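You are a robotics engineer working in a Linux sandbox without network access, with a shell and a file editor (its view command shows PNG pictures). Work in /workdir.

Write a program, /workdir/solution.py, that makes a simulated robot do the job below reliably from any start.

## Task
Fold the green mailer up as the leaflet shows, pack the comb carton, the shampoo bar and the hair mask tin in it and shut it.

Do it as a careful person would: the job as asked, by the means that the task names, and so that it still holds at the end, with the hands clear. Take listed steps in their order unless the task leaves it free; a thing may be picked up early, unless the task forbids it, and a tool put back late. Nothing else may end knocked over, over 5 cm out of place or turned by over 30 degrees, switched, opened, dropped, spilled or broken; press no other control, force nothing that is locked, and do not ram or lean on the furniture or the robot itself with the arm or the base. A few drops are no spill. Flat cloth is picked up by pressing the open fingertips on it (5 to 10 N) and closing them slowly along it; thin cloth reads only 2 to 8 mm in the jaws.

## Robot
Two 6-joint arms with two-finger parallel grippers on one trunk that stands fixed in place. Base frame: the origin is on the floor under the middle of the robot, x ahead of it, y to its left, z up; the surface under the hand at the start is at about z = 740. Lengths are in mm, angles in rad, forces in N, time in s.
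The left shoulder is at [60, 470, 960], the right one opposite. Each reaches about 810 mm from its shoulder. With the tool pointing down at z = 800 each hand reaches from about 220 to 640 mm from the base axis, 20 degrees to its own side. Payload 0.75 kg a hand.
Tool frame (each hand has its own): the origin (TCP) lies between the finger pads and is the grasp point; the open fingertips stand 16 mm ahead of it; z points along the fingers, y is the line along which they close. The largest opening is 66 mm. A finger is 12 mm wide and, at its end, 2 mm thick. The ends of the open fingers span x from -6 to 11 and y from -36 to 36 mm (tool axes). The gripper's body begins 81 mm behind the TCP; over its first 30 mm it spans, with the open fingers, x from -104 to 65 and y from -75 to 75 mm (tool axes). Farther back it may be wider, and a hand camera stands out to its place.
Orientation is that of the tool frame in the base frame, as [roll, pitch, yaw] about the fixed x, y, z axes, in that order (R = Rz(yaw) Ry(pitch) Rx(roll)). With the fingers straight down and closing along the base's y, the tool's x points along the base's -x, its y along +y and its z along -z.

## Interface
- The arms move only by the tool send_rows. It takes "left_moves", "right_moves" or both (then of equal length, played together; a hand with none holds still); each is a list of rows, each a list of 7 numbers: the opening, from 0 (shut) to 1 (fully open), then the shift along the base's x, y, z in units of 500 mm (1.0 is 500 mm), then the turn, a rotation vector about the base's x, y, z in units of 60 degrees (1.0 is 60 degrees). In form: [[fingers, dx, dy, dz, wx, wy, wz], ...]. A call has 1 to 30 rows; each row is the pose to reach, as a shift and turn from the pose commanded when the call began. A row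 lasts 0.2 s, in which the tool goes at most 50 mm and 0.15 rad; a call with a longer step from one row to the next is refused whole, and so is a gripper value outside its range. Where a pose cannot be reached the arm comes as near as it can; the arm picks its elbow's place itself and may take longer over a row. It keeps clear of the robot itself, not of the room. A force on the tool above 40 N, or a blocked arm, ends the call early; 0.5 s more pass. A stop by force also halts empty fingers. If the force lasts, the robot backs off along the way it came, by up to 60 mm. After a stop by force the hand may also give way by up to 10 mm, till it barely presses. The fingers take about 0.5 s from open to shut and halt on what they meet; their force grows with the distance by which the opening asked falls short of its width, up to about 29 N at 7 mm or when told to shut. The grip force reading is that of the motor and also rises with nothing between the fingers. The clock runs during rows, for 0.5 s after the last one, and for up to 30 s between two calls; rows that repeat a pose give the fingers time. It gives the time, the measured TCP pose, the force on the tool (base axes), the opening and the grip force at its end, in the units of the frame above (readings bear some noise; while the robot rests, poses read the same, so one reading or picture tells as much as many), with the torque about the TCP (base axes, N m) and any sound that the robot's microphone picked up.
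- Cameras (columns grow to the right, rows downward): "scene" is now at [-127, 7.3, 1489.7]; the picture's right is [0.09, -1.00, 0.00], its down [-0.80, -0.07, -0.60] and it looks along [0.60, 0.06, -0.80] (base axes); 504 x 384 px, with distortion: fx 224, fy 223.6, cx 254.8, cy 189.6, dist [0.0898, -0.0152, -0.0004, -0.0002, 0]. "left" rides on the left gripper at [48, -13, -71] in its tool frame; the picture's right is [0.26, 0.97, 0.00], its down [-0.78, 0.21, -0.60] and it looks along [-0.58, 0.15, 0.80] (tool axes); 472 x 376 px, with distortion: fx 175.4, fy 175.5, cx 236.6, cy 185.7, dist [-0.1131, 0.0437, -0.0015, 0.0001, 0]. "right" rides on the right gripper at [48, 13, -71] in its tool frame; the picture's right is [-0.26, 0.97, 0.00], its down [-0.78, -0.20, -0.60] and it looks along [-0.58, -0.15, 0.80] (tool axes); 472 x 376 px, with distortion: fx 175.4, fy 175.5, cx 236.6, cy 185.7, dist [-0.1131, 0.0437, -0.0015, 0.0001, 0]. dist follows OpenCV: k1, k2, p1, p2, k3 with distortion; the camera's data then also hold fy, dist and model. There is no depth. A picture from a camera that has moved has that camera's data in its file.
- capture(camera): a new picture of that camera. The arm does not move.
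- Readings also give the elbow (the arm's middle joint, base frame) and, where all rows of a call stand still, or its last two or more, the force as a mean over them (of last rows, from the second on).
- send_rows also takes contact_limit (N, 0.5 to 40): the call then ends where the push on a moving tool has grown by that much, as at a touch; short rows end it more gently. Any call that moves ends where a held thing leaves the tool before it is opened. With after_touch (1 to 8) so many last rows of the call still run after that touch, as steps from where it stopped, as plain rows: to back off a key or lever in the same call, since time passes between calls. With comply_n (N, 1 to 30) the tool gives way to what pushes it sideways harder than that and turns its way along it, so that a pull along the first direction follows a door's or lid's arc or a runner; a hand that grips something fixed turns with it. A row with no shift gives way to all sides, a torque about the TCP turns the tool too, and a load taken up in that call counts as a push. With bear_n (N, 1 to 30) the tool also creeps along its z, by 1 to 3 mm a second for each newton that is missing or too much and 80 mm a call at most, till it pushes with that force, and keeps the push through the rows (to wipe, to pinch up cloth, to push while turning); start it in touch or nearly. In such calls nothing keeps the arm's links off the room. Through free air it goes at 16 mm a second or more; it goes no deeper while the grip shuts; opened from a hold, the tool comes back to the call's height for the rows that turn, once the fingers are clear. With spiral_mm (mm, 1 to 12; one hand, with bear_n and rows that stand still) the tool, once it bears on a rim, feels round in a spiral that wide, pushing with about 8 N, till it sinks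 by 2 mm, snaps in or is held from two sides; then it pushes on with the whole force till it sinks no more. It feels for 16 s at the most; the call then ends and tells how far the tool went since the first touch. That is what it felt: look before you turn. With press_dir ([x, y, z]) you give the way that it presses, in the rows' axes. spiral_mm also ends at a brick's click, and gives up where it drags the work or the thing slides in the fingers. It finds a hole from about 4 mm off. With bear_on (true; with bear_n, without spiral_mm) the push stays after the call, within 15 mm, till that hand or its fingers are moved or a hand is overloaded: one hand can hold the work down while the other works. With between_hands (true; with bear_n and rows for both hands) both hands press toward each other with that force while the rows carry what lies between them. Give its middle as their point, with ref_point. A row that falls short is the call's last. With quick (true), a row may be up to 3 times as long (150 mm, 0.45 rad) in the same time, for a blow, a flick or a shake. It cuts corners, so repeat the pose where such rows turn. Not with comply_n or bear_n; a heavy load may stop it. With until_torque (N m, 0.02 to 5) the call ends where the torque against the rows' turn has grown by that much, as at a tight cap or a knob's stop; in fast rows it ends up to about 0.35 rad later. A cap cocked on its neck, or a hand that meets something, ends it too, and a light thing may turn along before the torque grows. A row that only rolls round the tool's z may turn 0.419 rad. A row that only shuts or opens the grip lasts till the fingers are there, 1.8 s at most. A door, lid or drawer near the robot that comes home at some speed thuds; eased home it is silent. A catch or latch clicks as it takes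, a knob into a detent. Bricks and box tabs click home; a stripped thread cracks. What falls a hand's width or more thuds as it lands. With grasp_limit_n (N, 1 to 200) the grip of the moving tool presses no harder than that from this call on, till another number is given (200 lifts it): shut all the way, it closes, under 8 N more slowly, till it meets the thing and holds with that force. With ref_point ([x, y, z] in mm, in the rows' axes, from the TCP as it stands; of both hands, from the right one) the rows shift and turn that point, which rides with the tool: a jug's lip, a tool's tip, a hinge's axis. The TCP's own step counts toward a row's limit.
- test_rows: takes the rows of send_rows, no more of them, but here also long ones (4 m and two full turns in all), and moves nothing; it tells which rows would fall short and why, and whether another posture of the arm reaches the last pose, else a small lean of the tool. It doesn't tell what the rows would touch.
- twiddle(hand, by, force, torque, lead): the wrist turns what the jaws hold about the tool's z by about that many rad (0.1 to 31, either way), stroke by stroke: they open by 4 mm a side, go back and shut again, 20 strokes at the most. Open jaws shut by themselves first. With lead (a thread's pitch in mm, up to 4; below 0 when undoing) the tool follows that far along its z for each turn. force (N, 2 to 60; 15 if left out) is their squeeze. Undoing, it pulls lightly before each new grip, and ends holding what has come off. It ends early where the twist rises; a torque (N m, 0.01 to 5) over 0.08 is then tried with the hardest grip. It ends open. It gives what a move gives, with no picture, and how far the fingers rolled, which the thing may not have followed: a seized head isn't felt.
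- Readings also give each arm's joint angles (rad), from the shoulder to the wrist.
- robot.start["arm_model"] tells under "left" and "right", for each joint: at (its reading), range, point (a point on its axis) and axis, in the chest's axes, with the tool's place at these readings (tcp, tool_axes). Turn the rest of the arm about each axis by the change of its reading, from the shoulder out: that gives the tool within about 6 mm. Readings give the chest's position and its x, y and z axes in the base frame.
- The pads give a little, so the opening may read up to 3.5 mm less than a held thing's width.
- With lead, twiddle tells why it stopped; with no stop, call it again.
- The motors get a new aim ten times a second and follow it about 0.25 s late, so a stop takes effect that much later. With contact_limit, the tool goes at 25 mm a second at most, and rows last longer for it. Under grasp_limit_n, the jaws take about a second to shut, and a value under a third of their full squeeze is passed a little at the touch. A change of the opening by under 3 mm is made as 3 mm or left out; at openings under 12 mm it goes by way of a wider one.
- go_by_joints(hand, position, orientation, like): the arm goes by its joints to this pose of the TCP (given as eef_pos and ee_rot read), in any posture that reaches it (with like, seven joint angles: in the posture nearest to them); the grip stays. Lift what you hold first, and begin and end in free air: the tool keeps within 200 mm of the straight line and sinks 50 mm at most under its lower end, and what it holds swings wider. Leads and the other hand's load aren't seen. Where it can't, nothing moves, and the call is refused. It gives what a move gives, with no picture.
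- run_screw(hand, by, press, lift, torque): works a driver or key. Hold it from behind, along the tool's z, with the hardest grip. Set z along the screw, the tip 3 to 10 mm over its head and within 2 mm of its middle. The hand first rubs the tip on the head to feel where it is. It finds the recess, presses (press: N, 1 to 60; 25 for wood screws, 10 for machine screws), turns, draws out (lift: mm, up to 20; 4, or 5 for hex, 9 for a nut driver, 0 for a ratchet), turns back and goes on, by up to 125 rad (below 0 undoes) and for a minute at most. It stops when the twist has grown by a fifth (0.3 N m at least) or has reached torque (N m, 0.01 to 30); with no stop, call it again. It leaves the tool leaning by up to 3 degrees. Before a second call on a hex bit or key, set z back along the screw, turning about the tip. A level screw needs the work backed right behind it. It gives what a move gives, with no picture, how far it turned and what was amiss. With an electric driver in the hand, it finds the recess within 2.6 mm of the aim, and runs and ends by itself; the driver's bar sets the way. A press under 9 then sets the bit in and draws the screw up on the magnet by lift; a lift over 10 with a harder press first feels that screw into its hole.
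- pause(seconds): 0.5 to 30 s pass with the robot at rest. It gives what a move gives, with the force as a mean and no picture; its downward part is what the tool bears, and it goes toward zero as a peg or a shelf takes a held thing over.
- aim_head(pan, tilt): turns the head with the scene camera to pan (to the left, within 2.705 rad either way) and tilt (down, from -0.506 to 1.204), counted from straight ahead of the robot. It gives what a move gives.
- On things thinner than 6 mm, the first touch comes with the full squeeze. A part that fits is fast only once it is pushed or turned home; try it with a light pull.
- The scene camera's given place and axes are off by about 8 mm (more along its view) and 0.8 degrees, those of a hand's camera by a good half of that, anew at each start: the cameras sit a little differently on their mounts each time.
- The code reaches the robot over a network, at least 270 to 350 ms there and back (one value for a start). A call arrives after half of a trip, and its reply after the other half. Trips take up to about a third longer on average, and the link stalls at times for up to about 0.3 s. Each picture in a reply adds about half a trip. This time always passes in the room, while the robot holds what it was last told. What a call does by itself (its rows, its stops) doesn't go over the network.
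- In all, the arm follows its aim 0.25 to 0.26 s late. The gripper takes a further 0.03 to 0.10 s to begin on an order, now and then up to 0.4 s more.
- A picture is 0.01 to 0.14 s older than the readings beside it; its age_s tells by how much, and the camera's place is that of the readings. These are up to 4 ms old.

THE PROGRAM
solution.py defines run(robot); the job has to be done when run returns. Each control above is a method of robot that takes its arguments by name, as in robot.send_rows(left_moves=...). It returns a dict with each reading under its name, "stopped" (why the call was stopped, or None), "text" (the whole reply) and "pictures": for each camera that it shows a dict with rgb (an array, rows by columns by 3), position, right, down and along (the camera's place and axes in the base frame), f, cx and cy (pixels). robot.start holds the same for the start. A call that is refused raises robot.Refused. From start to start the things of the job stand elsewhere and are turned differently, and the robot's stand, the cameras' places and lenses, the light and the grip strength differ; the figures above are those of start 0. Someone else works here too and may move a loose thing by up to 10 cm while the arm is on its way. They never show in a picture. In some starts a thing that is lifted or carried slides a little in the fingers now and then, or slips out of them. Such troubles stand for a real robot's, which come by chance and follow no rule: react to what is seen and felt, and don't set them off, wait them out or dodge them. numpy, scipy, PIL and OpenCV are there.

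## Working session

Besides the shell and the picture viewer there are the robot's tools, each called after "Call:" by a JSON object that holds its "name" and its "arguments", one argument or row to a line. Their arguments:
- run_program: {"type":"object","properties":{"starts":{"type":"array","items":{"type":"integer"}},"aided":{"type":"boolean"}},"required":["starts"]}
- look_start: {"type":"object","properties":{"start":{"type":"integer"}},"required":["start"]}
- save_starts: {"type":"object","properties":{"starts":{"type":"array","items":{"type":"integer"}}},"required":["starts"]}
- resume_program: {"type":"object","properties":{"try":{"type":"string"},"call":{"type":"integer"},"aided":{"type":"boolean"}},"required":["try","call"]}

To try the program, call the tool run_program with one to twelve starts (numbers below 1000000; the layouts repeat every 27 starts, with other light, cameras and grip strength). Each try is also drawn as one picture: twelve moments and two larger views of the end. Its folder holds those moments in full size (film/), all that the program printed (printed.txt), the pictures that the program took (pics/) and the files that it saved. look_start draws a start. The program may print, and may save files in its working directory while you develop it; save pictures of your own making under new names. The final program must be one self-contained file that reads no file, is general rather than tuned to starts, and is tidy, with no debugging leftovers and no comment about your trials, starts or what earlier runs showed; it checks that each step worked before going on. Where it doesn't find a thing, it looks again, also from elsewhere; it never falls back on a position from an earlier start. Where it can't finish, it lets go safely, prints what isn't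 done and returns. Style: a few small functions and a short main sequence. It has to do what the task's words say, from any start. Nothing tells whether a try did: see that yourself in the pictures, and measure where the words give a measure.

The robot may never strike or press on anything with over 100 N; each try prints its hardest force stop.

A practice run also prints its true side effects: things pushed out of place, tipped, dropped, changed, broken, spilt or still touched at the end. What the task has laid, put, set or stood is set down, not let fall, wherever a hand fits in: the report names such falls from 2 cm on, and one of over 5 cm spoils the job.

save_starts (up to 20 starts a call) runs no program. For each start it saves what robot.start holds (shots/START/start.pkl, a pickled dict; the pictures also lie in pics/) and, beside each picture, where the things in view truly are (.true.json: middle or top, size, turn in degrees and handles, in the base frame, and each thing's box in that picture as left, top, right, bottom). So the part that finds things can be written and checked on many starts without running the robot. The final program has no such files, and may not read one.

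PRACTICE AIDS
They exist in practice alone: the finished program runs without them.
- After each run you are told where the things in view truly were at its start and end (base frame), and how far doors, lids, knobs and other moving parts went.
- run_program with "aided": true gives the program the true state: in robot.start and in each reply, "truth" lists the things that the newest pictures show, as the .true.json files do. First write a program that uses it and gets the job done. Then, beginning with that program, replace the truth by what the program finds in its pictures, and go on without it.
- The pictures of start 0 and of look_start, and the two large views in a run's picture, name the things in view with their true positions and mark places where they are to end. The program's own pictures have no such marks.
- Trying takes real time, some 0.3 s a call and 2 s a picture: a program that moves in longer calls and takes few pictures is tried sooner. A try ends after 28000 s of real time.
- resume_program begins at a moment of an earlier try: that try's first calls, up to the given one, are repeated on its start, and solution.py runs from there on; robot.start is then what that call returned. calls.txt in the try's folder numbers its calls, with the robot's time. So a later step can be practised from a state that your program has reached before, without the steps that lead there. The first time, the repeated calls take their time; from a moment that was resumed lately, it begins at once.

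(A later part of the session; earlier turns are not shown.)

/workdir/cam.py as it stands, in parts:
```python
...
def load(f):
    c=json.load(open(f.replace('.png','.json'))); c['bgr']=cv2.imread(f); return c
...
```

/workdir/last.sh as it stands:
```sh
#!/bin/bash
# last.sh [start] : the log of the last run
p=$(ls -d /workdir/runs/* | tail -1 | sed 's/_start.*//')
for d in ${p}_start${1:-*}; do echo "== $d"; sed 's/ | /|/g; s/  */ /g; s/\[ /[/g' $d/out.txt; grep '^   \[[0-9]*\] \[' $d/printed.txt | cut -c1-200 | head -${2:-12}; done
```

```bash
cd /workdir && ./last.sh | tail -n +11 | sed 's/, 74[0-9]\]/]/; s/ t0//' | cut -c1-190
```

```text
KEPT at call 116
[118 322s] over 100 box[367, -53] -143|F98 lbe1 rbe59 lw1|l [-18 -48 66] e[2 -3 -2] F[-10 13 5] g22|r [-9 43 2] e[2 2 0] F[-3 -6 15] g0
[120 324s] over 120 box[367, -53] -143|F119 lbe1 rbe59 lw1|l [-18 -28 60] e[1 -3 -2] F[-10 13 7] g22|r [-9 43 2] e[2 2 0] F[-3 -5 15] g0
[122 327s] over 135 box[367, -53] -143|F134 lbe1 rbe59 lw1|l [-18 -16 52] e[1 -3 -2] F[-10 14 8] g22|r [-9 43 2] e[1 2 0] F[-2 -5 15] g0
[124 329s] over 145 box[368, -54] -143|F142 lfe-14 rfe-14 lbe1 rbe59 lw1|l [-18 -9 46] e[1 -3 0] F[-13 18 10] g22|r [-9 43 2] e[1 3 0] F[-1 -4 15] g0
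[126 331s] over 150 box[369, -54] -143|F146 lfe-27 rfe-27 lbe1 rbe59 lw1|l [-19 -6 42] e[1 -2 1] F[-15 20 12] g22|r [-9 44 2] e[1 3 0] F[-2 -5 17] g0
[128 333s] over 155 box[370, -56] -143|F150 lfe-42 rfe-42 lbe1 rbe59 lw1|l [-19 -2 39] e[1 -1 2] F[-14 19 13] g22|r [-9 44 2] e[1 4 0] F[-2 -4 16] g0
 [131] moved [1.6 4. -0.6] sd[0.9 0.8 0.2] fit0.87 err[1.4 0.4 -0.2] F 86~1(87) lfe -18~1(-18) rfe 0~8(-18)
KEPT at call 131
 [134] moved [-1. 0.9 0. ] sd[1.1 0.9 0.3] fit0.82 err[0.5 1.3 -0.2] rbe 58~1(59)
[137 350s] pinched box[368, -55] -143|F86 lfe-18 rfe-18 rbe89|l [-51 -117 112] e[-1 -2 0] F[0 -1 0] g22|r [91 66 40] e[1 0 1] F[-12 -5 6] g2
[140 354s] back 45 box[362, -36] -144|F85 B14 lfe-18 rfe-18 rbe89|l [-51 -117 112] e[-1 -2 0] F[1 -1 0] g22|r [87 38 39] e[-3 1 6] F[-2 -4 -4] g2
[143 357s] back 70 box[362, -36] -144|F85 B33 lfe-18 rfe-18 rbe91|l [-51 -117 113] e[-1 -2 0] F[0 0 0] g22|r [84 26 36] e[-6 0 15] F[-10 -16 25] g2
[146 360s] back 92 box[369, -47] -145|F85 B84 lfe-18 rfe-18 rbe86|l [-51 -117 113] e[-1 -2 0] F[1 0 -1] g22|r [89 16 9] e[0 -5 2] F[-7 -8 14] g2
KEPT at call 147
 [152] moved [1.9 -0.1 -1.3] sd[0.6 0.7 0.2] fit0.50 err[1.5 1.5 -0.1]
[155 386s] ear 65 box[365, -59] -120|B90 lfe-18 rfe-18 lbe65 rbe89 lw1|l [-115 23 38] e[-2 1 3] F[12 -8 -8] g0|r [91 24 4] e[3 0 -1] F[0 -6 22] g2
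[157 390s] ear 110 box[361, -58] -119|B88 lfe-18 rfe-18 lbe104 rbe89 lw1|l [-86 19 39] e[-5 0 -1] F[-7 13 4] g0|r [91 22 5] e[4 -2 -4] F[1 4 9] g2
[159 395s] ear 165 box[361, -59] -119|F83 B90 rfe-18 lbe167 rbe89 lw1|l [-53 38 40] e[-2 -3 -1] F[-8 12 6] g0|r [91 22 4] e[3 -1 -1] F[1 -2 27] g2
 [161] moved [0.9 -3.5 1.3] sd[1.2 1.1 0.3] fit0.69 err[-0.4 1. 0.2] B 91~0(91)
 [166] moved [-1.2 1.2 0.7] sd[0.8 0.6 0.2] fit0.70 err[1.6 0.5 -0.2] lfe -18~1(-18) F 84~0(83)
[168 419s] pinched box[364, -57] -119|F83 B52 lfe-18 rfe-18 rbe89|l [-127 -78 50] e[0 -1 -1] F[1 -2 7] g2|r [89 33 26] e[0 -1 -1] F[9 9 -2] g2
[170 423s] ear 45 box[365, -57] -119|B52 lfe43 rfe-18 lbe91 rbe89|l [-119 -36 56] e[-1 1 0] F[-3 6 -1] g2|r [90 33 26] e[1 -1 -1] F[4 2 -3] g2
[172 427s] ear 100 box[365, -58] -119|F83 B52 lfe98 rfe-18 lbe91 rbe89|l [-85 -26 56] e[-2 0 0] F[3 -5 -1] g2|r [90 33 26] e[1 0 -1] F[2 3 -2] g2
[174 430s] ear 140 box[363, -58] -119|F83 B52 lfe139 rfe-18 lbe91 rbe90|l [-62 -41 55] e[-2 -1 0] F[0 1 -2] g2|r [90 33 26] e[1 -1 -1] F[2 1 -2] g2
[176 434s] ear 162 box[365, -58] -119|F79 B52 lfe153 rfe-18 lbe91 rbe90|l [-57 -51 54] e[-4 2 0] F[0 1 -1] g3|r [90 33 26] e[2 -1 -1] F[1 -1 -2] g2
[178 440s] done box[365, -58] -119|F82 B52 lfe86 rfe-18 lbe91 rbe89|l [-95 -29 102] e[-2 -3 0] F[-1 3 -8] g14|r [91 34 26] e[2 0 -1] F[2 0 -1] g2
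 [181] moved [0.8 1.6 -1.4] sd[0.7 0.6 0.2] fit0.56 err[1.1 0.2 0.4] B 84~2(85)
KEPT at call 181
[184 454s] under box[362, -61] -119|F82 B86 rfe-18 rbe91 LO9 LT7 LI6|l [-230 -10 28] e[-5 0 1] F[13 -4 -9] g0|r [91 23 7] e[4 -1 -2] F[-10 -15 11] g2
[186 459s] outer box[358, -61] -117|B86 lfe88 rfe-18 lbe91 rbe92 LO86 LT16 LI1 lw1|l [-97 -7 56] e[-3 3 1] F[-2 6 4] g0|r [92 24 7] e[4 -1 -2] F[-2 -5 3] g2
[189 465s] over box[357, -60] -116|B86 lfe90 rfe-18 lbe91 rbe93 LO90 LT69 LI12|l [-68 -21 68] e[-3 1 0] F[-10 16 4] g64|r [91 24 7] e[3 -1 -2] F[-1 -2 3] g2
[193 473s] squeezed box[360, -58] -118|F84 B85 lfe89 rfe-18 lbe89 rbe90 LO89 LT78 LI91|l [-83 -10 11] e[2 0 3] F[9 -13 -7] g23|r [90 23 7] e[2 -1 -2] F[0 0 -4] g2
[195 476s] shut box[359, -56] -118|F84 B85 lfe89 rfe-18 lbe89 rbe90 LO90 LT68 LI111|l [-90 -11 13] e[0 -1 1] F[4 -6 -2] g8|r [89 21 8] e[2 -3 -1] F[-1 1 -4] g2
[197 480s] pressed box[359, -56] -117|F84 B85 lfe89 rfe-18 lbe89 rbe90 LO89 LT71 LI108|l [-91 -13 12] e[-1 -1 -2] F[14 -19 20] g8|r [88 21 9] e[1 -3 -1] F[-1 2 -4] g2
[199 484s] pressed box[359, -54] -117|F84 B84 lfe89 rfe-18 lbe89 rbe90 LO89 LT77 LI102|l [-92 -15 3] e[-2 -4 -11] F[-3 4 18] g9|r [87 20 9] e[0 -4 0] F[1 3 -3] g2
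[201 488s] pressed box[359, -53] -117|F84 B83 lfe89 rfe-18 lbe89 rbe89 LO89 LT76 LI103|l [-93 -16 3] e[-3 -4 -10] F[5 -8 19] g9|r [86 20 9] e[-1 -4 0] F[-1 2 -4] g2
KEPT at call 202
 [205] moved [-1. -7.1 0.6] sd[0.4 1.1 0.3] fit0.70 err[2. 2.2 0. ] B 83~0(83) rbe 61~1(60)
 [208] moved [-1. -3.8 -0. ] sd[0.5 0.8 0.2] fit0.89 err[1.6 0.6 0.2]
[211 506s] ear 65 box[364, -54] -119|F84 lfe89 rfe-18 lbe89 rbe72 LO89 LT74 LI105|l [-91 -5 3] e[-3 -5 -10] F[4 -6 4] g8|r [109 29 48] e[-4 1 7] F[-5 -12 5] g0
[213 508s] ear 110 box[364, -54] -119|F84 B82 lfe89 rfe-18 lbe89 rbe109 LO89 LT74 LI105|l [-91 -5 3] e[-3 -5 -10] F[5 -5 3] g8|r [78 23 50] e[-3 1 7] F[-6 -14 3] g0
[215 512s] ear 165 box[364, -54] -119|F84 B82 lfe89 lbe89 rbe162 LO89 LT74 LI105|l [-91 -5 3] e[-3 -5 -10] F[2 -4 3] g8|r [46 45 50] e[-5 -1 7] F[-6 -12 3] g0
 [217] moved [-0.8 -0.5 -0.2] sd[1. 1.2 0.3] fit0.92 err[0.8 0.1 -0. ] B 84~0(83)
 [220] moved [0. -0.2 0.4] sd[0.3 0.9 0.2] fit0.90 err[0.8 -0.1 0.4] rfe -16~1(-18) F 84~1(84)
[222 526s] pinched box[364, -54] -119|F83 B82 lfe89 rfe-16 lbe89 rbe89 LO89 LT74 LI105|l [-90 -4 3] e[-3 -5 -10] F[2 0 2] g8|r [123 -74 58] e[-4 1 7] F[-4 -6 4] g2
[224 530s] ear 45 box[365, -53] -119|F83 B82 lfe89 rfe45 lbe89 rbe89 LO89 LT75 LI105|l [-91 -3 3] e[-4 -4 -10] F[0 0 1] g8|r [113 -40 62] e[-4 -3 7] F[7 15 -6] g2
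[226 534s] ear 100 box[366, -53] -119|F84 B82 lfe89 rfe101 lbe89 rbe89 LO89 LT75 LI105|l [-93 -3 3] e[-6 -4 -10] F[2 2 1] g8|r [81 -29 63] e[-2 -3 6] F[6 12 -4] g2
[228 537s] ear 140 box[368, -51] -119|F84 B82 lfe89 rfe141 lbe89 rbe89 LO89 LT75 LI105|l [-95 -1 3] e[-8 -3 -11] F[3 3 2] g8|r [58 -41 61] e[-2 -1 6] F[1 7 -4] g2
[230 540s] ear 162 box[368, -50] -119|F84 B82 lfe89 rfe156 lbe89 rbe89 LO89 LT75 LI105|l [-96 -1 3] e[-9 -2 -11] F[2 3 2] g8|r [53 -50 60] e[0 3 7] F[4 8 -2] g2
[232 546s] done box[365, -53] -119|F84 B82 lfe89 rfe88 lbe89 rbe89 LO89 LT74 LI105|l [-92 -3 3] e[-5 -4 -11] F[2 1 2] g8|r [89 -28 109] e[-4 -2 7] F[0 -3 -9] g14
KEPT at call 232
 [237] moved [0.4 -1.1 0. ] sd[0.3 1.3 0.3] fit0.83 err[1.4 -3.1 1.3] B 82~0(83)
[240 571s] under box[386, 26] -78 t1|F84 B82 lfe89 lbe89 LO89 LT74 LI105 RO12 RT8 RI8|l [-94 0 5] e[-7 -2 -8] F[-9 15 3] g8|r [224 -5 35] e[-1 5 7] F[12 1 -9] g0
[242 577s] outer box[386, 26] -78|lfe89 rfe90 lbe89 rbe90 LO89 LT74 LI105 RO90 RT7 RI2|l [-94 0 5] e[-6 -2 -8] F[1 1 -2] g8|r [95 -5 60] e[1 4 5] F[-10 -13 5] g0
[245 582s] over box[386, 26] -78 t1|F84 lfe89 rfe105 lbe89 rbe101 LO89 LT74 LI106 RO91 RT59 RI13|l [-94 1 6] e[-6 -1 -8] F[-1 1 -2] g8|r [66 -16 77] e[2 6 9] F[-10 -17 6] g64
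[247 588s] squeezed box[387, 26] -78 t1|F84 lfe89 rfe89 lbe89 rbe90 LO89 LT74 LI106 RO89 RT80 RI86|l [-95 2 6] e[-7 0 -8] F[-1 4 -3] g8|r [81 -4 21] e[-4 6 13] F[12 14 -4] g21
[249 591s] shut box[387, 26] -78 t1|F84 lfe89 rfe89 lbe89 rbe89 LO89 LT74 LI106 RO90 RT69 RI111|l [-94 1 6] e[-6 -2 -7] F[0 1 -1] g8|r [87 -5 21] e[-2 5 9] F[12 12 -2] g8
[251 594s] pressed box[386, 25] -78 t1|F84 lfe89 rfe89 lbe89 rbe89 LO89 LT74 LI106 RO90 RT69 RI110|l [-93 0 6] e[-5 -2 -7] F[-1 1 -2] g8|r [89 -6 21] e[1 -1 0] F[8 10 18] g8
[253 599s] pressed box[385, 24] -78 t1|F84 lfe89 rfe89 lbe89 rbe89 LO89 LT73 LI106 RO89 RT72 RI107|l [-92 0 7] e[-5 -2 -7] F[0 1 -2] g8|r [89 -9 16] e[2 -3 -5] F[7 7 13] g9
[255 604s] pressed box[384, 22] -78 t1|F84 lfe89 rfe89 lbe89 rbe89 LO89 LT73 LI106 RO90 RT74 RI105|l [-90 -1 7] e[-3 -3 -6] F[-1 0 -2] g8|r [91 -15 3] e[3 -9 -18] F[8 9 10] g9
KEPT at call 256
KEPT at call 260
 [262] comb carton moved [-3.4 -4.4] err[5.6 -1.4] 0
[264 650s] lifted comb carton box[438, 112, 889] -50 t34|F83 B82 lfe89 rfe89 lbe89 LO89 LT70 LI109 RI107|l [-194 -22 129] e[-1 -1 0] F[0 0 0] g9|r [627 73 46] e[-2 2 7] F[-3 0 -9] g0
 [266] comb carton moved [-19.7 9.1] err[5.9 3.6] 1
 [268] comb carton moved [-0.4 0.7] err[5.5 4.3] 1
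[270 665s] lifted comb carton box[438, 112, 889] -50 t34|F83 B82 lfe89 rfe89 lbe89 LO89 LT70 LI109 RI107|l [-193 -22 129] e[-1 -1 0] F[1 0 0] g9|r [618 53 47] e[-1 2 8] F[-4 1 -8] g0
 [272] comb carton moved [-19.7 -1.8] err[5.8 -0.6] -0
 [274] comb carton moved [0.3 4.7] err[6.1 4.1] -0
[278 680s] lifted comb carton box[440, 111, 891] -50 t35|F83 B82 lfe89 rfe89 lbe89 LO89 LT70 LI109 RI107|l [-193 -21 131] e[0 0 2] F[3 -3 0] g9|r [616 32 40] e[-1 0 1] F[-3 2 -9] g0
 [280] comb carton moved [-4.7 -2.2] err[5.4 3.9] 0
[282 690s] lifted comb carton box[440, 111, 893] -50 t35|F83 B82 lfe89 rfe89 lbe89 LO89 LT70 LI109 RI107|l [-192 -20 132] e[0 1 3] F[3 -3 0] g9|r [621 25 39] e[2 -2 0] F[-4 1 -9] g41
 [285] moved [-16.7 -7.4 6.1] sd[3.4 4.3 1.1] fit0.03 err[53.4 -103.7 -33.7]
[288 699s] over box[441, 111, 895] -50 t35|F83 B82 lfe89 rfe89 lbe89 LO89 LT70 LI109 RI107|l [-175 6 134] e[1 1 5] F[2 -2 0] g9|r [2 -29 93] e[2 -1 0] F[-15 -23 -2] g41
[289 703s] down comb carton box[441, 110, 895] -50 t35|F83 B82 lfe89 rfe89 lbe89 LO89 LT70 LI109 RI107|l [-175 7 134] e[1 1 5] F[2 -3 0] g9|r [2 -7 11] e[2 -2 0] F[-17 -22 4] g41
[293 704s] open box[441, 110, 896] -50 t35|F83 B82 lfe89 rfe89 lbe89 rbe89 LO89 LT70 LI109 RI107|l [-175 7 134] e[1 1 5] F[3 -2 1] g9|r [1 -6 12] e[1 -1 1] F[3 7 -1] g47
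 [296] shampoo bar moved [-3. 3.7] err[4.5 0.2] -0
[298 723s] lifted shampoo bar box[441, 110, 897] -50 t35|F83 B82 lfe89 rfe89 rbe89 LO89 LT70 LI109 RI107|l [-175 7 136] e[1 1 7] F[2 -2 -1] g9|r [758 -132 38] e[0 0 -1] F[-4 3 -9] g48
 [302] moved [-6.2 -15.7 5.6] sd[2.6 6.5 2.4] fit0.05 err[38.8 -112.7 -28.1]
[305 738s] over box[441, 110, 898] -50 t35|F83 B82 lfe89 rfe89 rbe89 LO89 LT70 LI109 RI107|l [-166 39 136] e[1 2 7] F[2 -2 0] g9|r [3 -29 92] e[3 -2 -1] F[-11 -19 -1] g48
[306 742s] down shampoo bar box[441, 110, 898] -50 t35|F83 B82 lfe89 rfe89 rbe89 LO89 LT70 LI109 RI107|l [-166 39 136] e[1 2 7] F[0 -1 1] g9|r [1 -2 25] e[1 -1 -1] F[-12 -18 5] g48
[310 743s] open box[441, 110, 898] -50 t35|F83 B82 lfe89 rfe89 rbe89 LO89 LT70 LI109 RI107|l [-166 39 136] e[1 2 7] F[1 0 -1] g9|r [0 -2 25] e[0 -1 0] F[-3 -4 -1] g54
 [313] hair mask tin moved [-3. 1.6] err[2. 1.1] 0
[315 763s] lifted hair mask tin box[441, 110, 899] -50 t35|F83 B82 lfe89 rfe89 rbe89 LO89 LT70 LI109 RI107|l [-166 39 137] e[1 2 8] F[1 0 1] g9|r [624 -164 39] e[-1 1 0] F[-2 2 -9] g55
 [319] moved [-1.3 -12.4 4.8] sd[2.7 3.9 2.8] fit0.19 err[31.8 -123. -23.3]
[322 775s] over box[441, 110, 899] -50 t35|F83 B82 lfe89 rfe89 rbe89 LO89 LT70 LI109 RI107|l [-160 65 138] e[1 2 8] F[1 -1 0] g9|r [0 -30 91] e[0 -3 -2] F[-10 -18 -1] g55
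[323 778s] down hair mask tin box[441, 110, 899] -50 t35|F83 B82 lfe89 rfe89 rbe89 LO89 LT70 LI109 RI107|l [-160 65 138] e[1 2 8] F[1 0 0] g9|r [0 -2 44] e[0 -1 -1] F[-11 -18 3] g55
[327 780s] open box[441, 110, 900] -50 t35|F83 B82 lfe89 rfe89 rbe89 LO89 LT70 LI109 RI107|l [-160 65 138] e[1 2 8] F[0 0 0] g9|r [-1 0 46] e[-1 1 1] F[5 10 0] g60
KEPT at call 330
[336 825s] pinched box[694, 349, 60] -34 t83||l [-93 -29 51] e[-5 1 -3] F[0 0 -2] g0
[338 829s] tuck 60 box[694, 349, 60] -34 t83||l [-93 -30 51] e[-4 0 -3] F[0 -1 -2] g0|r [52 41 198] e[1 0 -2] F[3 1 5] g0
[340 834s] tuck 120 box[694, 349, 60] -34 t83||l [-92 -30 51] e[-4 0 -3] F[1 -2 -2] g0|r [52 40 173] e[1 0 -2] F[-11 -5 8] g0
[342 839s] tuck box[694, 349, 60] -34 t83||l [-92 -30 52] e[-4 0 -2] F[0 -2 -2] g0
[346 854s] wing 45 box[694, 349, 60] -34 t83||l [-92 -30 53] e[-3 0 -1] F[0 -2 -2] g0|r [117 58 127] e[0 0 1] F[18 6 -9] g54
[348 857s] wing 95 box[694, 349, 60] -34 t83||l [-92 -30 53] e[-3 0 -1] F[1 -1 -1] g0|r [81 45 128] e[0 -1 1] F[16 7 -8] g62
[350 859s] wing 135 box[694, 349, 60] -34 t83||l [-92 -30 53] e[-3 0 -1] F[0 -1 -1] g0|r [54 48 126] e[3 0 -1] F[-12 -9 5] g44
[352 864s] flat box[694, 349, 60] -34 t83||l [-91 -30 53] e[-3 0 -1] F[0 -1 -2] g0|r [37 59 122] e[1 0 -4] F[-9 -6 4] g0
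[354 867s] free box[694, 349, 60] -34 t83||l [-91 -30 53] e[-3 0 -1] F[0 -1 -1] g0|r [128 47 138] e[-1 1 -2] F[16 6 -8] g62
[362 907s] wing 45 box[694, 349, 60] -34 t83||l [-113 59 134] e[3 1 7] F[7 -1 -8] g54|r [96 -36 41] e[8 -6 -13] F[1 -1 -2] g0
[364 909s] wing 95 box[694, 349, 60] -34 t83?||l [-80 46 135] e[1 0 7] F[-9 8 6] g62|r [96 -36 41] e[7 -6 -13] F[0 -1 -1] g0
[366 911s] wing 135 box[694, 349, 60] -34 t83?||l [-50 50 134] e[2 2 7] F[-8 8 5] g46|r [96 -36 41] e[7 -6 -12] F[1 0 -1] g0
[368 917s] flat box[694, 349, 60] -34 t83?||l [-33 61 132] e[3 2 5] F[-6 3 3] g0|r [95 -36 42] e[6 -5 -12] F[2 1 -2] g0
[370 920s] free box[694, 349, 60] -34 t83?||l [-125 46 147] e[4 0 7] F[8 -6 -9] g63|r [95 -36 42] e[6 -5 -12] F[1 1 -1] g0
KEPT at call 370
 [374] moved [0. 0.1 -0.1] sd[10. 10. 3.9] fit0.00 err[-79.4 -466.6 -39.3] tuck 65~6(?) lid 0~4(?)
[377 940s] lid 0 62 box[694, 349, 60] -34 t83||l [-223 -39 130] e[3 1 3] F[-5 2 -9] g66
[379 942s] lid 5 95 box[694, 349, 60] -34 t83||l [-223 -39 130] e[3 1 3] F[-3 1 -10] g66|r [22 30 174] e[2 -1 -9] F[22 22 2] g47
[381 944s] lid 15 124 box[694, 349, 60] -34 t83||l [-223 -39 130] e[3 1 3] F[-3 1 -10] g66|r [23 20 148] e[3 -2 -7] F[18 18 0] g38
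[383 947s] lid 30 126 box[694, 349, 60] -34 t83||l [-222 -39 130] e[3 1 3] F[-3 2 -10] g66|r [22 3 132] e[2 -2 -8] F[16 17 -1] g38
[385 950s] lid 45 126 box[694, 349, 60] -34 t83||l [-223 -39 130] e[3 1 4] F[-2 1 -8] g66|r [24 -15 114] e[4 -4 -10] F[13 14 -3] g38
[387 953s] lid 58 126 box[694, 349, 60] -34 t83||l [-222 -39 130] e[3 1 4] F[-2 1 -8] g66|r [23 -24 97] e[3 -3 -9] F[10 14 -4] g38
[389 955s] lid 66 124 box[694, 349, 60] -34 t83||l [-222 -39 131] e[3 1 4] F[-1 0 -8] g66|r [24 -28 85] e[4 -3 -10] F[2 4 6] g41
[392 958s] opened box[694, 349, 60] -34 t83||l [-222 -39 131] e[3 1 4] F[-1 1 -7] g66|r [23 -46 91] e[3 -4 -9] F[-11 -13 0] g66
[395 962s] 90 box[694, 349, 60] -34 t83||l [-222 -39 131] e[4 1 5] F[-1 0 -8] g66|r [24 -52 63] e[4 -3 -8] F[4 3 5] g66
[398 965s] push box[694, 349, 60] -34 t83||l [-222 -39 131] e[4 1 5] F[-1 0 -6] g66|r [28 -57 53] e[7 -7 -18] F[1 1 3] g66
[402 969s] off box[694, 349, 60] -34 t83||l [-222 -39 132] e[4 1 5] F[-1 0 -6] g66|r [21 -48 130] e[1 1 -1] F[-2 -2 -9] g66
   [190] ['stopped in row 18 (left hand): the held thing left the tool; the commanded pose is now the measured one']
   [275] ['stopped in row 10 (right hand): the held thing left the tool; the commanded pose is now the measured one']
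   [331] ['heard: thud, thud, thud']
```

```bash
cd /workdir && python3 - <<'E'
from lib import *
L=pickle.load(open('/workdir/runs/059_start12/log.pkl','rb'))
D={n:(name,k,o) for n,name,k,o in L}
for n in (189,190,191,192,274,275,276,277):
    name,k,o=D[n]; print(n,name,o['t'],'L',o['left_eef_pos'],'R',o['right_eef_pos'],*( [len(k['left_moves']),np.array(k['left_moves'][-1][1:4])*500,np.array(k['right_moves'][-1][1:4])*500] if name=='send_rows' else [np.array(k.get('position',0))]))
for n in range(256,261):
    name,k,o=D[n]; print(n,name,o['t'],o['left_finger_gap'],np.round(np.array(k['left_moves'])[:,0]*66) if name=='send_rows' else '')
E
sed -n 185,194p runs/059_start12/calls.txt | cut -c1-100
```

```text
185 458.7 s send_rows
186 459.1 s capture
187 464.7 s send_rows
188 465.1 s capture
189 465.7 s capture
190 470.8 s send_rows
191 471.9 s go_by_joints
192 473.2 s send_rows
193 473.6 s capture
194 475.6 s send_rowsTraceback (most recent call last):
  File "<stdin>", line 5, in <module>
KeyError: 't'
```

```bash
cd /workdir && python3 - <<'E'
from lib import *
L=pickle.load(open('/workdir/runs/059_start12/log.pkl','rb'))
D={n:(name,k,o) for n,name,k,o in L}
for n in (187,190,191,192,273,275,276,277):
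    name,k,o=D[n]; print(n,name,o.get('t'),'L',o.get('left_eef_pos'),'R',o.get('right_eef_pos'),*( [len(k['left_moves']),np.array(k['left_moves'][-1][1:4])*500,np.array(k['right_moves'][-1][1:4])*500] if name=='send_rows' else [np.array(k.get('position',0))]))
for n in range(256,261):
    name,k,o=D[n]; print(n,name,o.get('t'),o.get('left_finger_gap'),np.round(np.array(k['left_moves'])[:,0]*66).astype(int) if name=='send_rows' else '')
print(D[191][2]['text'][-300:])
E
```

```text
187 send_rows 464.7 L [378.1, 17.1, 818.2] R [335.9, -157.6, 760.3] 21 [-26.1 -22.1  16.3] [0. 0. 0.]
190 send_rows 470.8 L [395.0, 19.6, 765.1] R [336.1, -157.0, 760.3] 18 [ 24.    4.1 -33.8] [0. 0. 0.]
191 go_by_joints 471.9 L [394.8, 19.5, 765.2] R [336.1, -156.9, 760.3] [401.5  13.5 790.9]
192 send_rows 473.2 L [394.8, 19.6, 765.5] R [336.0, -156.5, 760.5] 1 [ 0.6  1.  -0. ] [2.9 4.1 6.8]
273 send_rows 668.9 L [376.7, 182.3, 883.5] R [438.7, -629.2, 833.6] 3 [0. 0. 0.] [-23.6  -0.7  -5.1]
275 send_rows 675.0 L [376.8, 182.3, 883.6] R [435.1, -626.4, 771.4] 16 [0. 0. 0.] [ -4.2   5.4 -75.1]
276 go_by_joints 676.1 L [376.8, 182.3, 883.6] R [436.3, -627.8, 770.5] [ 434.  -632.1  766.3]
277 send_rows 678.5 L [377.6, 181.6, 884.6] R [435.2, -629.4, 770.7] 7 [ 3.  -2.9  9. ] [0. 0. 0.]
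256 send_rows 608.0 8.4 [0 0 0 0 0 0 0 0 0 0 0 0 0]
257 send_rows 615.0 8.4 [0 0 0 0 0 0 0 0 0 0 0 0 0 0 0 0 0 0 0 0 0 0 0 0 0 0 0 0 0 0]
258 send_rows 622.3 18.5 [ 0  0  0  0  0  0  0  0  0  0 20 20 20 20 20 20 20 20 20 20 20 20 20 20 20 20 20 20 20 20]
259 send_rows 629.3 8.4 [20 20 20 20 20 20 20 20 20 20 20 20 20 20 20 20 20 20  0  0  0  0  0  0  0  0  0  0  0  0]
260 send_rows 632.8 8.4 [0 0 0 0 0 0 0 0 0 0 0 0 0]
0.15, 0.07, 0.01]
right_finger_gap: 2.0
right_finger_force: 22.0
right_joint angles: [1.037, 0.614, 0.0, 1.812, -0.553, 0.841, -1.11]
right_elbow: [172.9, -279.0, 1170.9]
chest position: [0.0, 0.1, 960.0]
chest axes: [[1.0, 0.0, 0.0], [0.0, 1.0, 0.0], [0.0, 0.0, 1.0]]
head pan, tilt: [-0.222, 0.901]
```

```bash
cd /workdir; ls; wc -l src/*; cat build.sh go.sh last.sh; cat src/a_geom.py src/b_arm.py
```

```text
an4.py
an5.py
best.py
build.sh
cal.pkl
cal1.py
cal2.pkl
cal2.py
cam.py
chk.py
dev.py
dev0.py
dry.py
e1.py
e10.py
e11.py
e12.py
e13.py
e14.py
e15.py
e16.py
e17.py
e18.py
e19.py
e2.py
e20.py
e21.py
e22.py
e23.py
e24.py
e25.py
e26.py
e27.py
e28.py
e29.py
e3.py
e30.py
e31.py
e32.py
e33.py
e34.py
e35.py
e36.py
e37.py
e38.py
e39.py
e4.py
e40.py
e41.py
e5.py
e6.py
e7.py
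e8.py
e9.py
go.sh
hand.py
jt.py
kin.py
last.sh
lay.py
lay2.py
lf.py
lg.py
lib.py
m1.py
m2.py
m3.py
mont.py
pics
pv.sh
res.py
runs
scan.py
shots
solution.py
src
src_v1
start0
sub.py
sweep.py
t.py
t2.py
tpl.pkl
tpl0.py
v
vis.py
xlib.py
xlib0.py
  151 src/a_geom.py
  187 src/b_arm.py
   39 src/c_model.py
  107 src/c_see.py
  122 src/c_track.py
   55 src/c_wares.py
  122 src/d_cal.py
  428 src/e_fold.py
  240 src/f_pack.py
 1451 total
#!/bin/bash
cat src/*.py dev.py "$@" > solution.py
cat src/*.py dev.py > lib.py
#!/bin/bash
# go.sh exp RUN CALL
./build.sh $1.py && python3 res.py $2 $3
#!/bin/bash
# last.sh [start] : the log of the last run
p=$(ls -d /workdir/runs/* | tail -1 | sed 's/_start.*//')
for d in ${p}_start${1:-*}; do echo "== $d"; sed 's/ | /|/g; s/  */ /g; s/\[ /[/g' $d/out.txt; grep '^   \[[0-9]*\] \[' $d/printed.txt | cut -c1-200 | head -${2:-12}; done
import re

import cv2
import numpy as np
from scipy.ndimage import map_coordinates
from scipy.spatial.transform import Rotation

# ---------------------------------------------------------------- geometry

X, Y, Z = np.eye(3)
LEFT, RIGHT = HANDS = ("left", "right")
SIDE = {LEFT: 1, RIGHT: -1}
TABLE = 740.0
DOWN = np.diag([-1.0, 1.0, -1.0])


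class Failed(Exception):
    """A step did not work and cannot be made good."""


def unit(v):
    v = np.asarray(v, float)
    return v / np.linalg.norm(v)


def turn(vector):
    return cv2.Rodrigues(np.asarray(vector, float))[0]


def rot(axis, degrees):
    return turn(unit(axis) * np.radians(degrees))


def turn_vector(R):
    return Rotation.from_matrix(R).as_rotvec()


def frame(z, x):
    z = unit(z)
    x = unit(np.asarray(x, float) - np.dot(x, z) * z)
    return np.column_stack([x, np.cross(z, x), z])


def pose(p=(0, 0, 0), R=np.eye(3)):
    T = np.eye(4)
    T[:3, :3], T[:3, 3] = R, p
    return T


def small(v):
    """The pose of a shift (mm) and a turn vector (degrees)."""
    return pose(v[:3], turn(np.radians(v[3:])))


def flat(x, y, yaw):
    return pose([x, y, TABLE], rot(Z, yaw))


def inv(T):
    return pose(-T[:3, :3].T @ T[:3, 3], T[:3, :3].T)


def apply(T, points):
    return np.asarray(points, float) @ T[:3, :3].T + T[:3, 3]


def diff(A, B):
    """Shift (mm) and turn (degrees) from A to B, in their common axes."""
    return np.r_[B[:3, 3] - A[:3, 3], np.degrees(turn_vector(B[:3, :3] @ A[:3, :3].T))]


def local(A, B):
    return diff(np.eye(4), inv(A) @ B)


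def slid(T, x, y, yaw):
    return T @ small([x, y, 0, 0, 0, yaw])


def raised(T, height):
    return pose([0, 0, height]) @ T


def apart(A, B):
    """How far two poses are apart, in mm; a degree counts as one."""
    return np.linalg.norm(diff(A, B))


def mix(a, b, u):
    return a + (b - a) * u


def between(A, B, u):
    d = diff(A, B) * u
    return pose(A[:3, 3] + d[:3], turn(np.radians(d[3:])) @ A[:3, :3])


def sin(degrees):
    return np.sin(np.radians(degrees))


def cos(degrees):
    return np.cos(np.radians(degrees))


def descend(residuals, x, rounds):
    """Gauss-Newton; after the first rounds, residuals far over 3 count less."""
    for i in range(rounds):
        r = residuals(x)
        J = np.column_stack([(residuals(x + e) - r) / 1e-3 for e in np.eye(len(x)) * 1e-3])
        w = 1 / np.hypot(1, r / 3) if i > 1 else np.ones(len(r))
        x = x - np.linalg.solve(J.T @ (J * w[:, None]), J.T @ (w * r))
    return x


# -------------------------------------------------------------- kinematics

LIMITS = np.array([[-3.054, 3.054], [-1.815, 1.222], [0.035, 3.107],
                   [-3.054, 3.054], [-1.833, 2.199], [-3.054, 3.054]])
LINKS = np.array([[0, 0, 0], [59.6, 0, 300], [0, 0, 200], [0, 0, 100], [0, 0, 104.7], [0, 0, 95]])


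def shoulder(hand):
    return np.array([60.0, 470.0 * SIDE[hand], 960.0])


def forward(hand, q):
    roll, p, R = -SIDE[hand] * Z, shoulder(hand), np.eye(3)
    for axis, angle, link in zip((roll, Y, Y, roll, Y, roll), q, LINKS):
        R = R @ turn(axis * angle)
        p = p + R @ link
    return pose(p, R)


def inverse(hand, T):
    """Joint angles for a tool pose; beyond its reach the arm is stretched out."""
    w = T[:3, 3] - 199.7 * T[:3, 2] - shoulder(hand)
    a, b, bend = np.hypot(59.6, 300), 300.0, np.arctan2(59.6, 300)
    d = min(np.linalg.norm(w), a + b - 1e-6)
    pan = np.arctan2(w[1], w[0])
    lift = np.arctan2(np.hypot(*w[:2]), w[2]) - np.arccos((a * a + d * d - b * b) / (2 * a * d)) - bend
    elbow = np.pi - np.arccos((a * a + b * b - d * d) / (2 * a * b)) + bend
    M = (turn(Z * pan) @ turn(Y * (lift + elbow))).T @ T[:3, :3]
    s = -SIDE[hand]
    return np.array([s * pan, lift, elbow, s * np.arctan2(M[1, 2], M[0, 2]),
                     np.arccos(np.clip(M[2, 2], -1, 1)), s * np.arctan2(M[2, 1], -M[2, 0])])


def margin(q):
    """How far (rad) a posture is from the joints' ends, a straight elbow and a straight wrist."""
    return min((q - LIMITS[:, 0]).min(), (LIMITS[:, 1] - q).min(), q[2] - 0.3, q[4] - 0.1)


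# ------------------------------------------------------------------ motion

CAMERA = {h: pose([48, -13 * s, -71], frame([-0.576, 0.153 * s, 0.803], [0.256 * s, 0.967, 0]))
          for h, s in SIDE.items()}
ERROR_SPREAD = np.array([1, 1, 1, 4, 2, 3] + [6] * 3 + [0.5] * 3 + [3] * 3 + [0.3] * 3, float)
OPEN = 66.0
STIFFNESS = np.degrees([4500, 4500, 4500, 2000, 2000, 2000])
TIP = np.array([2.5, 0, 16])
WORK = pose([330, 0, TABLE])


def true_tool(hand, q, errors):
    """Where the tool truly is at read joint angles, given the joint and stand errors."""
    return WORK @ small(errors[6:12]) @ inv(WORK) @ forward(hand, q + np.radians(errors[:6]))


def true_camera(hand, q, errors):
    return true_tool(hand, q, errors) @ CAMERA[hand] @ small(errors[12:])


def sag_and_friction(q):
    """By how much (rad) each joint hangs behind its command, and how wide its dead band is."""
    elbow = 306 * np.sin(q[1] + 0.196)
    load = 0.0078 * elbow + 0.0123 * (elbow + 300 * np.sin(q[1] + q[2]))
    return (np.radians([0, 0.19 * load, 0.27, 0, 0, 0]),
            np.radians([0.15, 0.35 + 0.11 * load, 0.42, 0.15, 0.22, 0.22]))


class Arm:
    """One arm: its calibration, where it is meant to be, and what it was last told."""

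    def __init__(self, name, reading):
        self.name = name
        self.errors = np.zeros(18)
        self.read(reading)
        self.aim = self.q.copy()
        self.sent = forward(name, self.q)
        self.trim = np.zeros(6)
        self.opening = OPEN
        self.push = np.zeros(3)

    def read(self, reading):
        axes = Rotation.from_euler("xyz", reading[self.name + "_ee_rot"]).as_matrix()
        self.q = inverse(self.name, pose(reading[self.name + "_eef_pos"], axes))
        self.gap = reading[self.name + "_finger_gap"]
        self.force = np.array(reading[self.name + "_wrist_force"])

    def joints(self, T):
        """The joint readings at which the tool truly stands at T."""
        stand = WORK @ small(self.errors[6:12]) @ inv(WORK)
        return inverse(self.name, inv(stand) @ T) - np.radians(self.errors[:6])

    @property
    def tool(self):
        return true_tool(self.name, self.q, self.errors)

    @property
    def goal(self):
        return true_tool(self.name, self.aim, self.errors)

    def give(self, q, push):
        """By how much the joints have to be led for the fingertips to push with a force."""
        if not push.any():
            return np.zeros(6)
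        tips = np.array([apply(forward(self.name, q + e), TIP) for e in np.eye(7, 6) * 1e-4])
        return (tips[:6] - tips[6]) / 1e-4 @ push / STIFFNESS

    def commands(self, start, rows):
        """Poses to command for queued rows: each joint is led by its sag, its friction and the push."""
        at, lead, poses = start, np.zeros(6), []
        for q, _, push in rows:
            sag, friction = sag_and_friction(q)
            q = q + self.give(q, push)
            moving = abs(q - at) > 0.0012
            lead, at = np.where(moving, np.sign(q - at), lead), np.where(moving, q, at)
            poses.append(forward(self.name, q - sag + self.trim + lead * friction))
        return poses


class Rig:
    """Both arms. Moves are queued as true tool poses and sent together."""

    def __init__(self, robot):
        self.robot = robot
        self.arms = {h: Arm(h, robot.start) for h in HANDS}
        self.queue, self.origin, self.reply = [], None, robot.start
        self.heard = ""

    def __getitem__(self, hand):
        return self.arms[hand]

    def take(self, reply):
        self.reply = reply
        self.heard += "".join(line for line in reply["text"].splitlines() if line.startswith("heard"))
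        for arm in self.arms.values():
            arm.read(reply)

    def command(self, hand, T):
        """Commands a pose outright, where rows can only shift what was commanded before."""
        self.take(self.robot.go_by_joints(hand=hand, position=T[:3, 3].tolist(), like=self.reply[hand + "_joint angles"],
                                          orientation=Rotation.from_matrix(T[:3, :3]).as_euler("xyz").tolist()))
        self[hand].sent = T

    def home(self, hand, T):
        self.run()
        self.command(hand, T)
        self[hand].aim = self[hand].q.copy()

    def go(self, paths, speed=120, opening=None, push=None, rest=0):
        """Queues a move. A path is a pose, reached straight, or a function of 0..1 that gives poses."""
        if not self.queue:
            self.origin = {h: self[h].aim + self[h].give(self[h].aim, self[h].push) for h in HANDS}
        tracks, cost = {}, np.zeros(24)
        for hand, path in paths.items():
            if not callable(path):
                path = lambda u, A=self[hand].goal, B=path: between(A, B, u)
            poses = [self[hand].goal] + [path(u) for u in np.arange(1, 25) / 24]
            track = np.array([self[hand].aim] + [self[hand].joints(T) for T in poses[1:]])
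            if min(map(margin, track[1:])) < 0.02 or abs(np.diff(track, axis=0)).max() > 1:
                raise Failed(f"the {hand} hand cannot reach {poses[-1][:3, 3].round()}")
            steps = np.array([diff(A, B) for A, B in zip(poses, poses[1:])])
            cost = np.max([cost, np.linalg.norm(steps[:, :3], axis=1) / (0.2 * speed),
                           np.linalg.norm(steps[:, 3:], axis=1) / min(5.0, 0.08 * speed),
                           abs(np.diff(track, axis=0)).max(1) / 0.2], axis=0)
            tracks[hand] = track
        for hand, width in (opening or {}).items():
            self[hand].opening = width
        for hand, force in (push or {}).items():
            self[hand].push = np.array(force, float)
        time = np.r_[0, np.cumsum(cost + 1e-6)]
        for t in np.linspace(0, time[-1], int(time[-1]) + 2)[1:].tolist() + [time[-1]] * rest:
            for hand, track in tracks.items():
                self[hand].aim = np.array([np.interp(t, time, joint) for joint in track.T])
            self.queue.append({h: (self[h].aim, self[h].opening, self[h].push) for h in HANDS})

    def run(self, **options):
        """Sends what is queued."""
        queue, self.queue = self.queue, []
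        if not queue:
            return
        poses = {h: self[h].commands(self.origin[h], [row[h] for row in queue]) for h in HANDS}
        rows = [{h: (row[h][1], poses[h][i]) for h in HANDS} for i, row in enumerate(queue)]
        while rows:
            rows = self.divided(rows)
            rows = rows[self.send(rows[:30], options):]

    def divided(self, rows):
        """The rows, with more of them between those that lie too far apart."""
        result = [{h: (0, self[h].sent) for h in HANDS}]
        for row in rows:
            last = result[-1]
            steps = np.array([diff(last[h][1], row[h][1]) for h in HANDS]).reshape(2, 2, 3)
            parts = int((np.linalg.norm(steps, axis=2) / [48, 8]).max()) + 1
            result += [{h: (row[h][0], between(last[h][1], row[h][1], (k + 1) / parts)) for h in HANDS}
                       for k in range(parts)]
        return result[1:]

    def send(self, rows, options):
        """Sends rows and tells how many of them were done."""
        moves = {h + "_moves": [[row[h][0] / OPEN, *diff(self[h].sent, row[h][1]) / [500, 500, 500, 60, 60, 60]]
                                for row in rows] for h in HANDS}
        self.take(self.robot.send_rows(**moves, **options))
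        stop = self.reply["stopped"] or ""
        for hand, arm in self.arms.items():
            arm.sent = forward(hand, arm.q) if stop else rows[-1][hand][1]
        if "left the tool" in stop:
            row, hand = re.search(r"row (\d+) \((\w+)", stop).groups()
            done = max(1, int(row) - 1)
            self.command(hand, rows[done - 1][hand][1])
            return done
        if stop or "short by" in self.reply["text"]:
            for arm in self.arms.values():
                arm.aim, arm.push = arm.q.copy(), np.zeros(3)
            raise Failed(stop or "a pose was out of reach")
        return len(rows)

    def settle(self, hand):
        """Lets a free hand come to rest, so that its next move is led from where it truly is."""
        self.go({}, rest=1)
        self.run()
        self[hand].aim = self[hand].q.copy()

    def look(self, camera):
        self.run()
        return self.robot.capture(camera=camera)["pictures"][camera]
```

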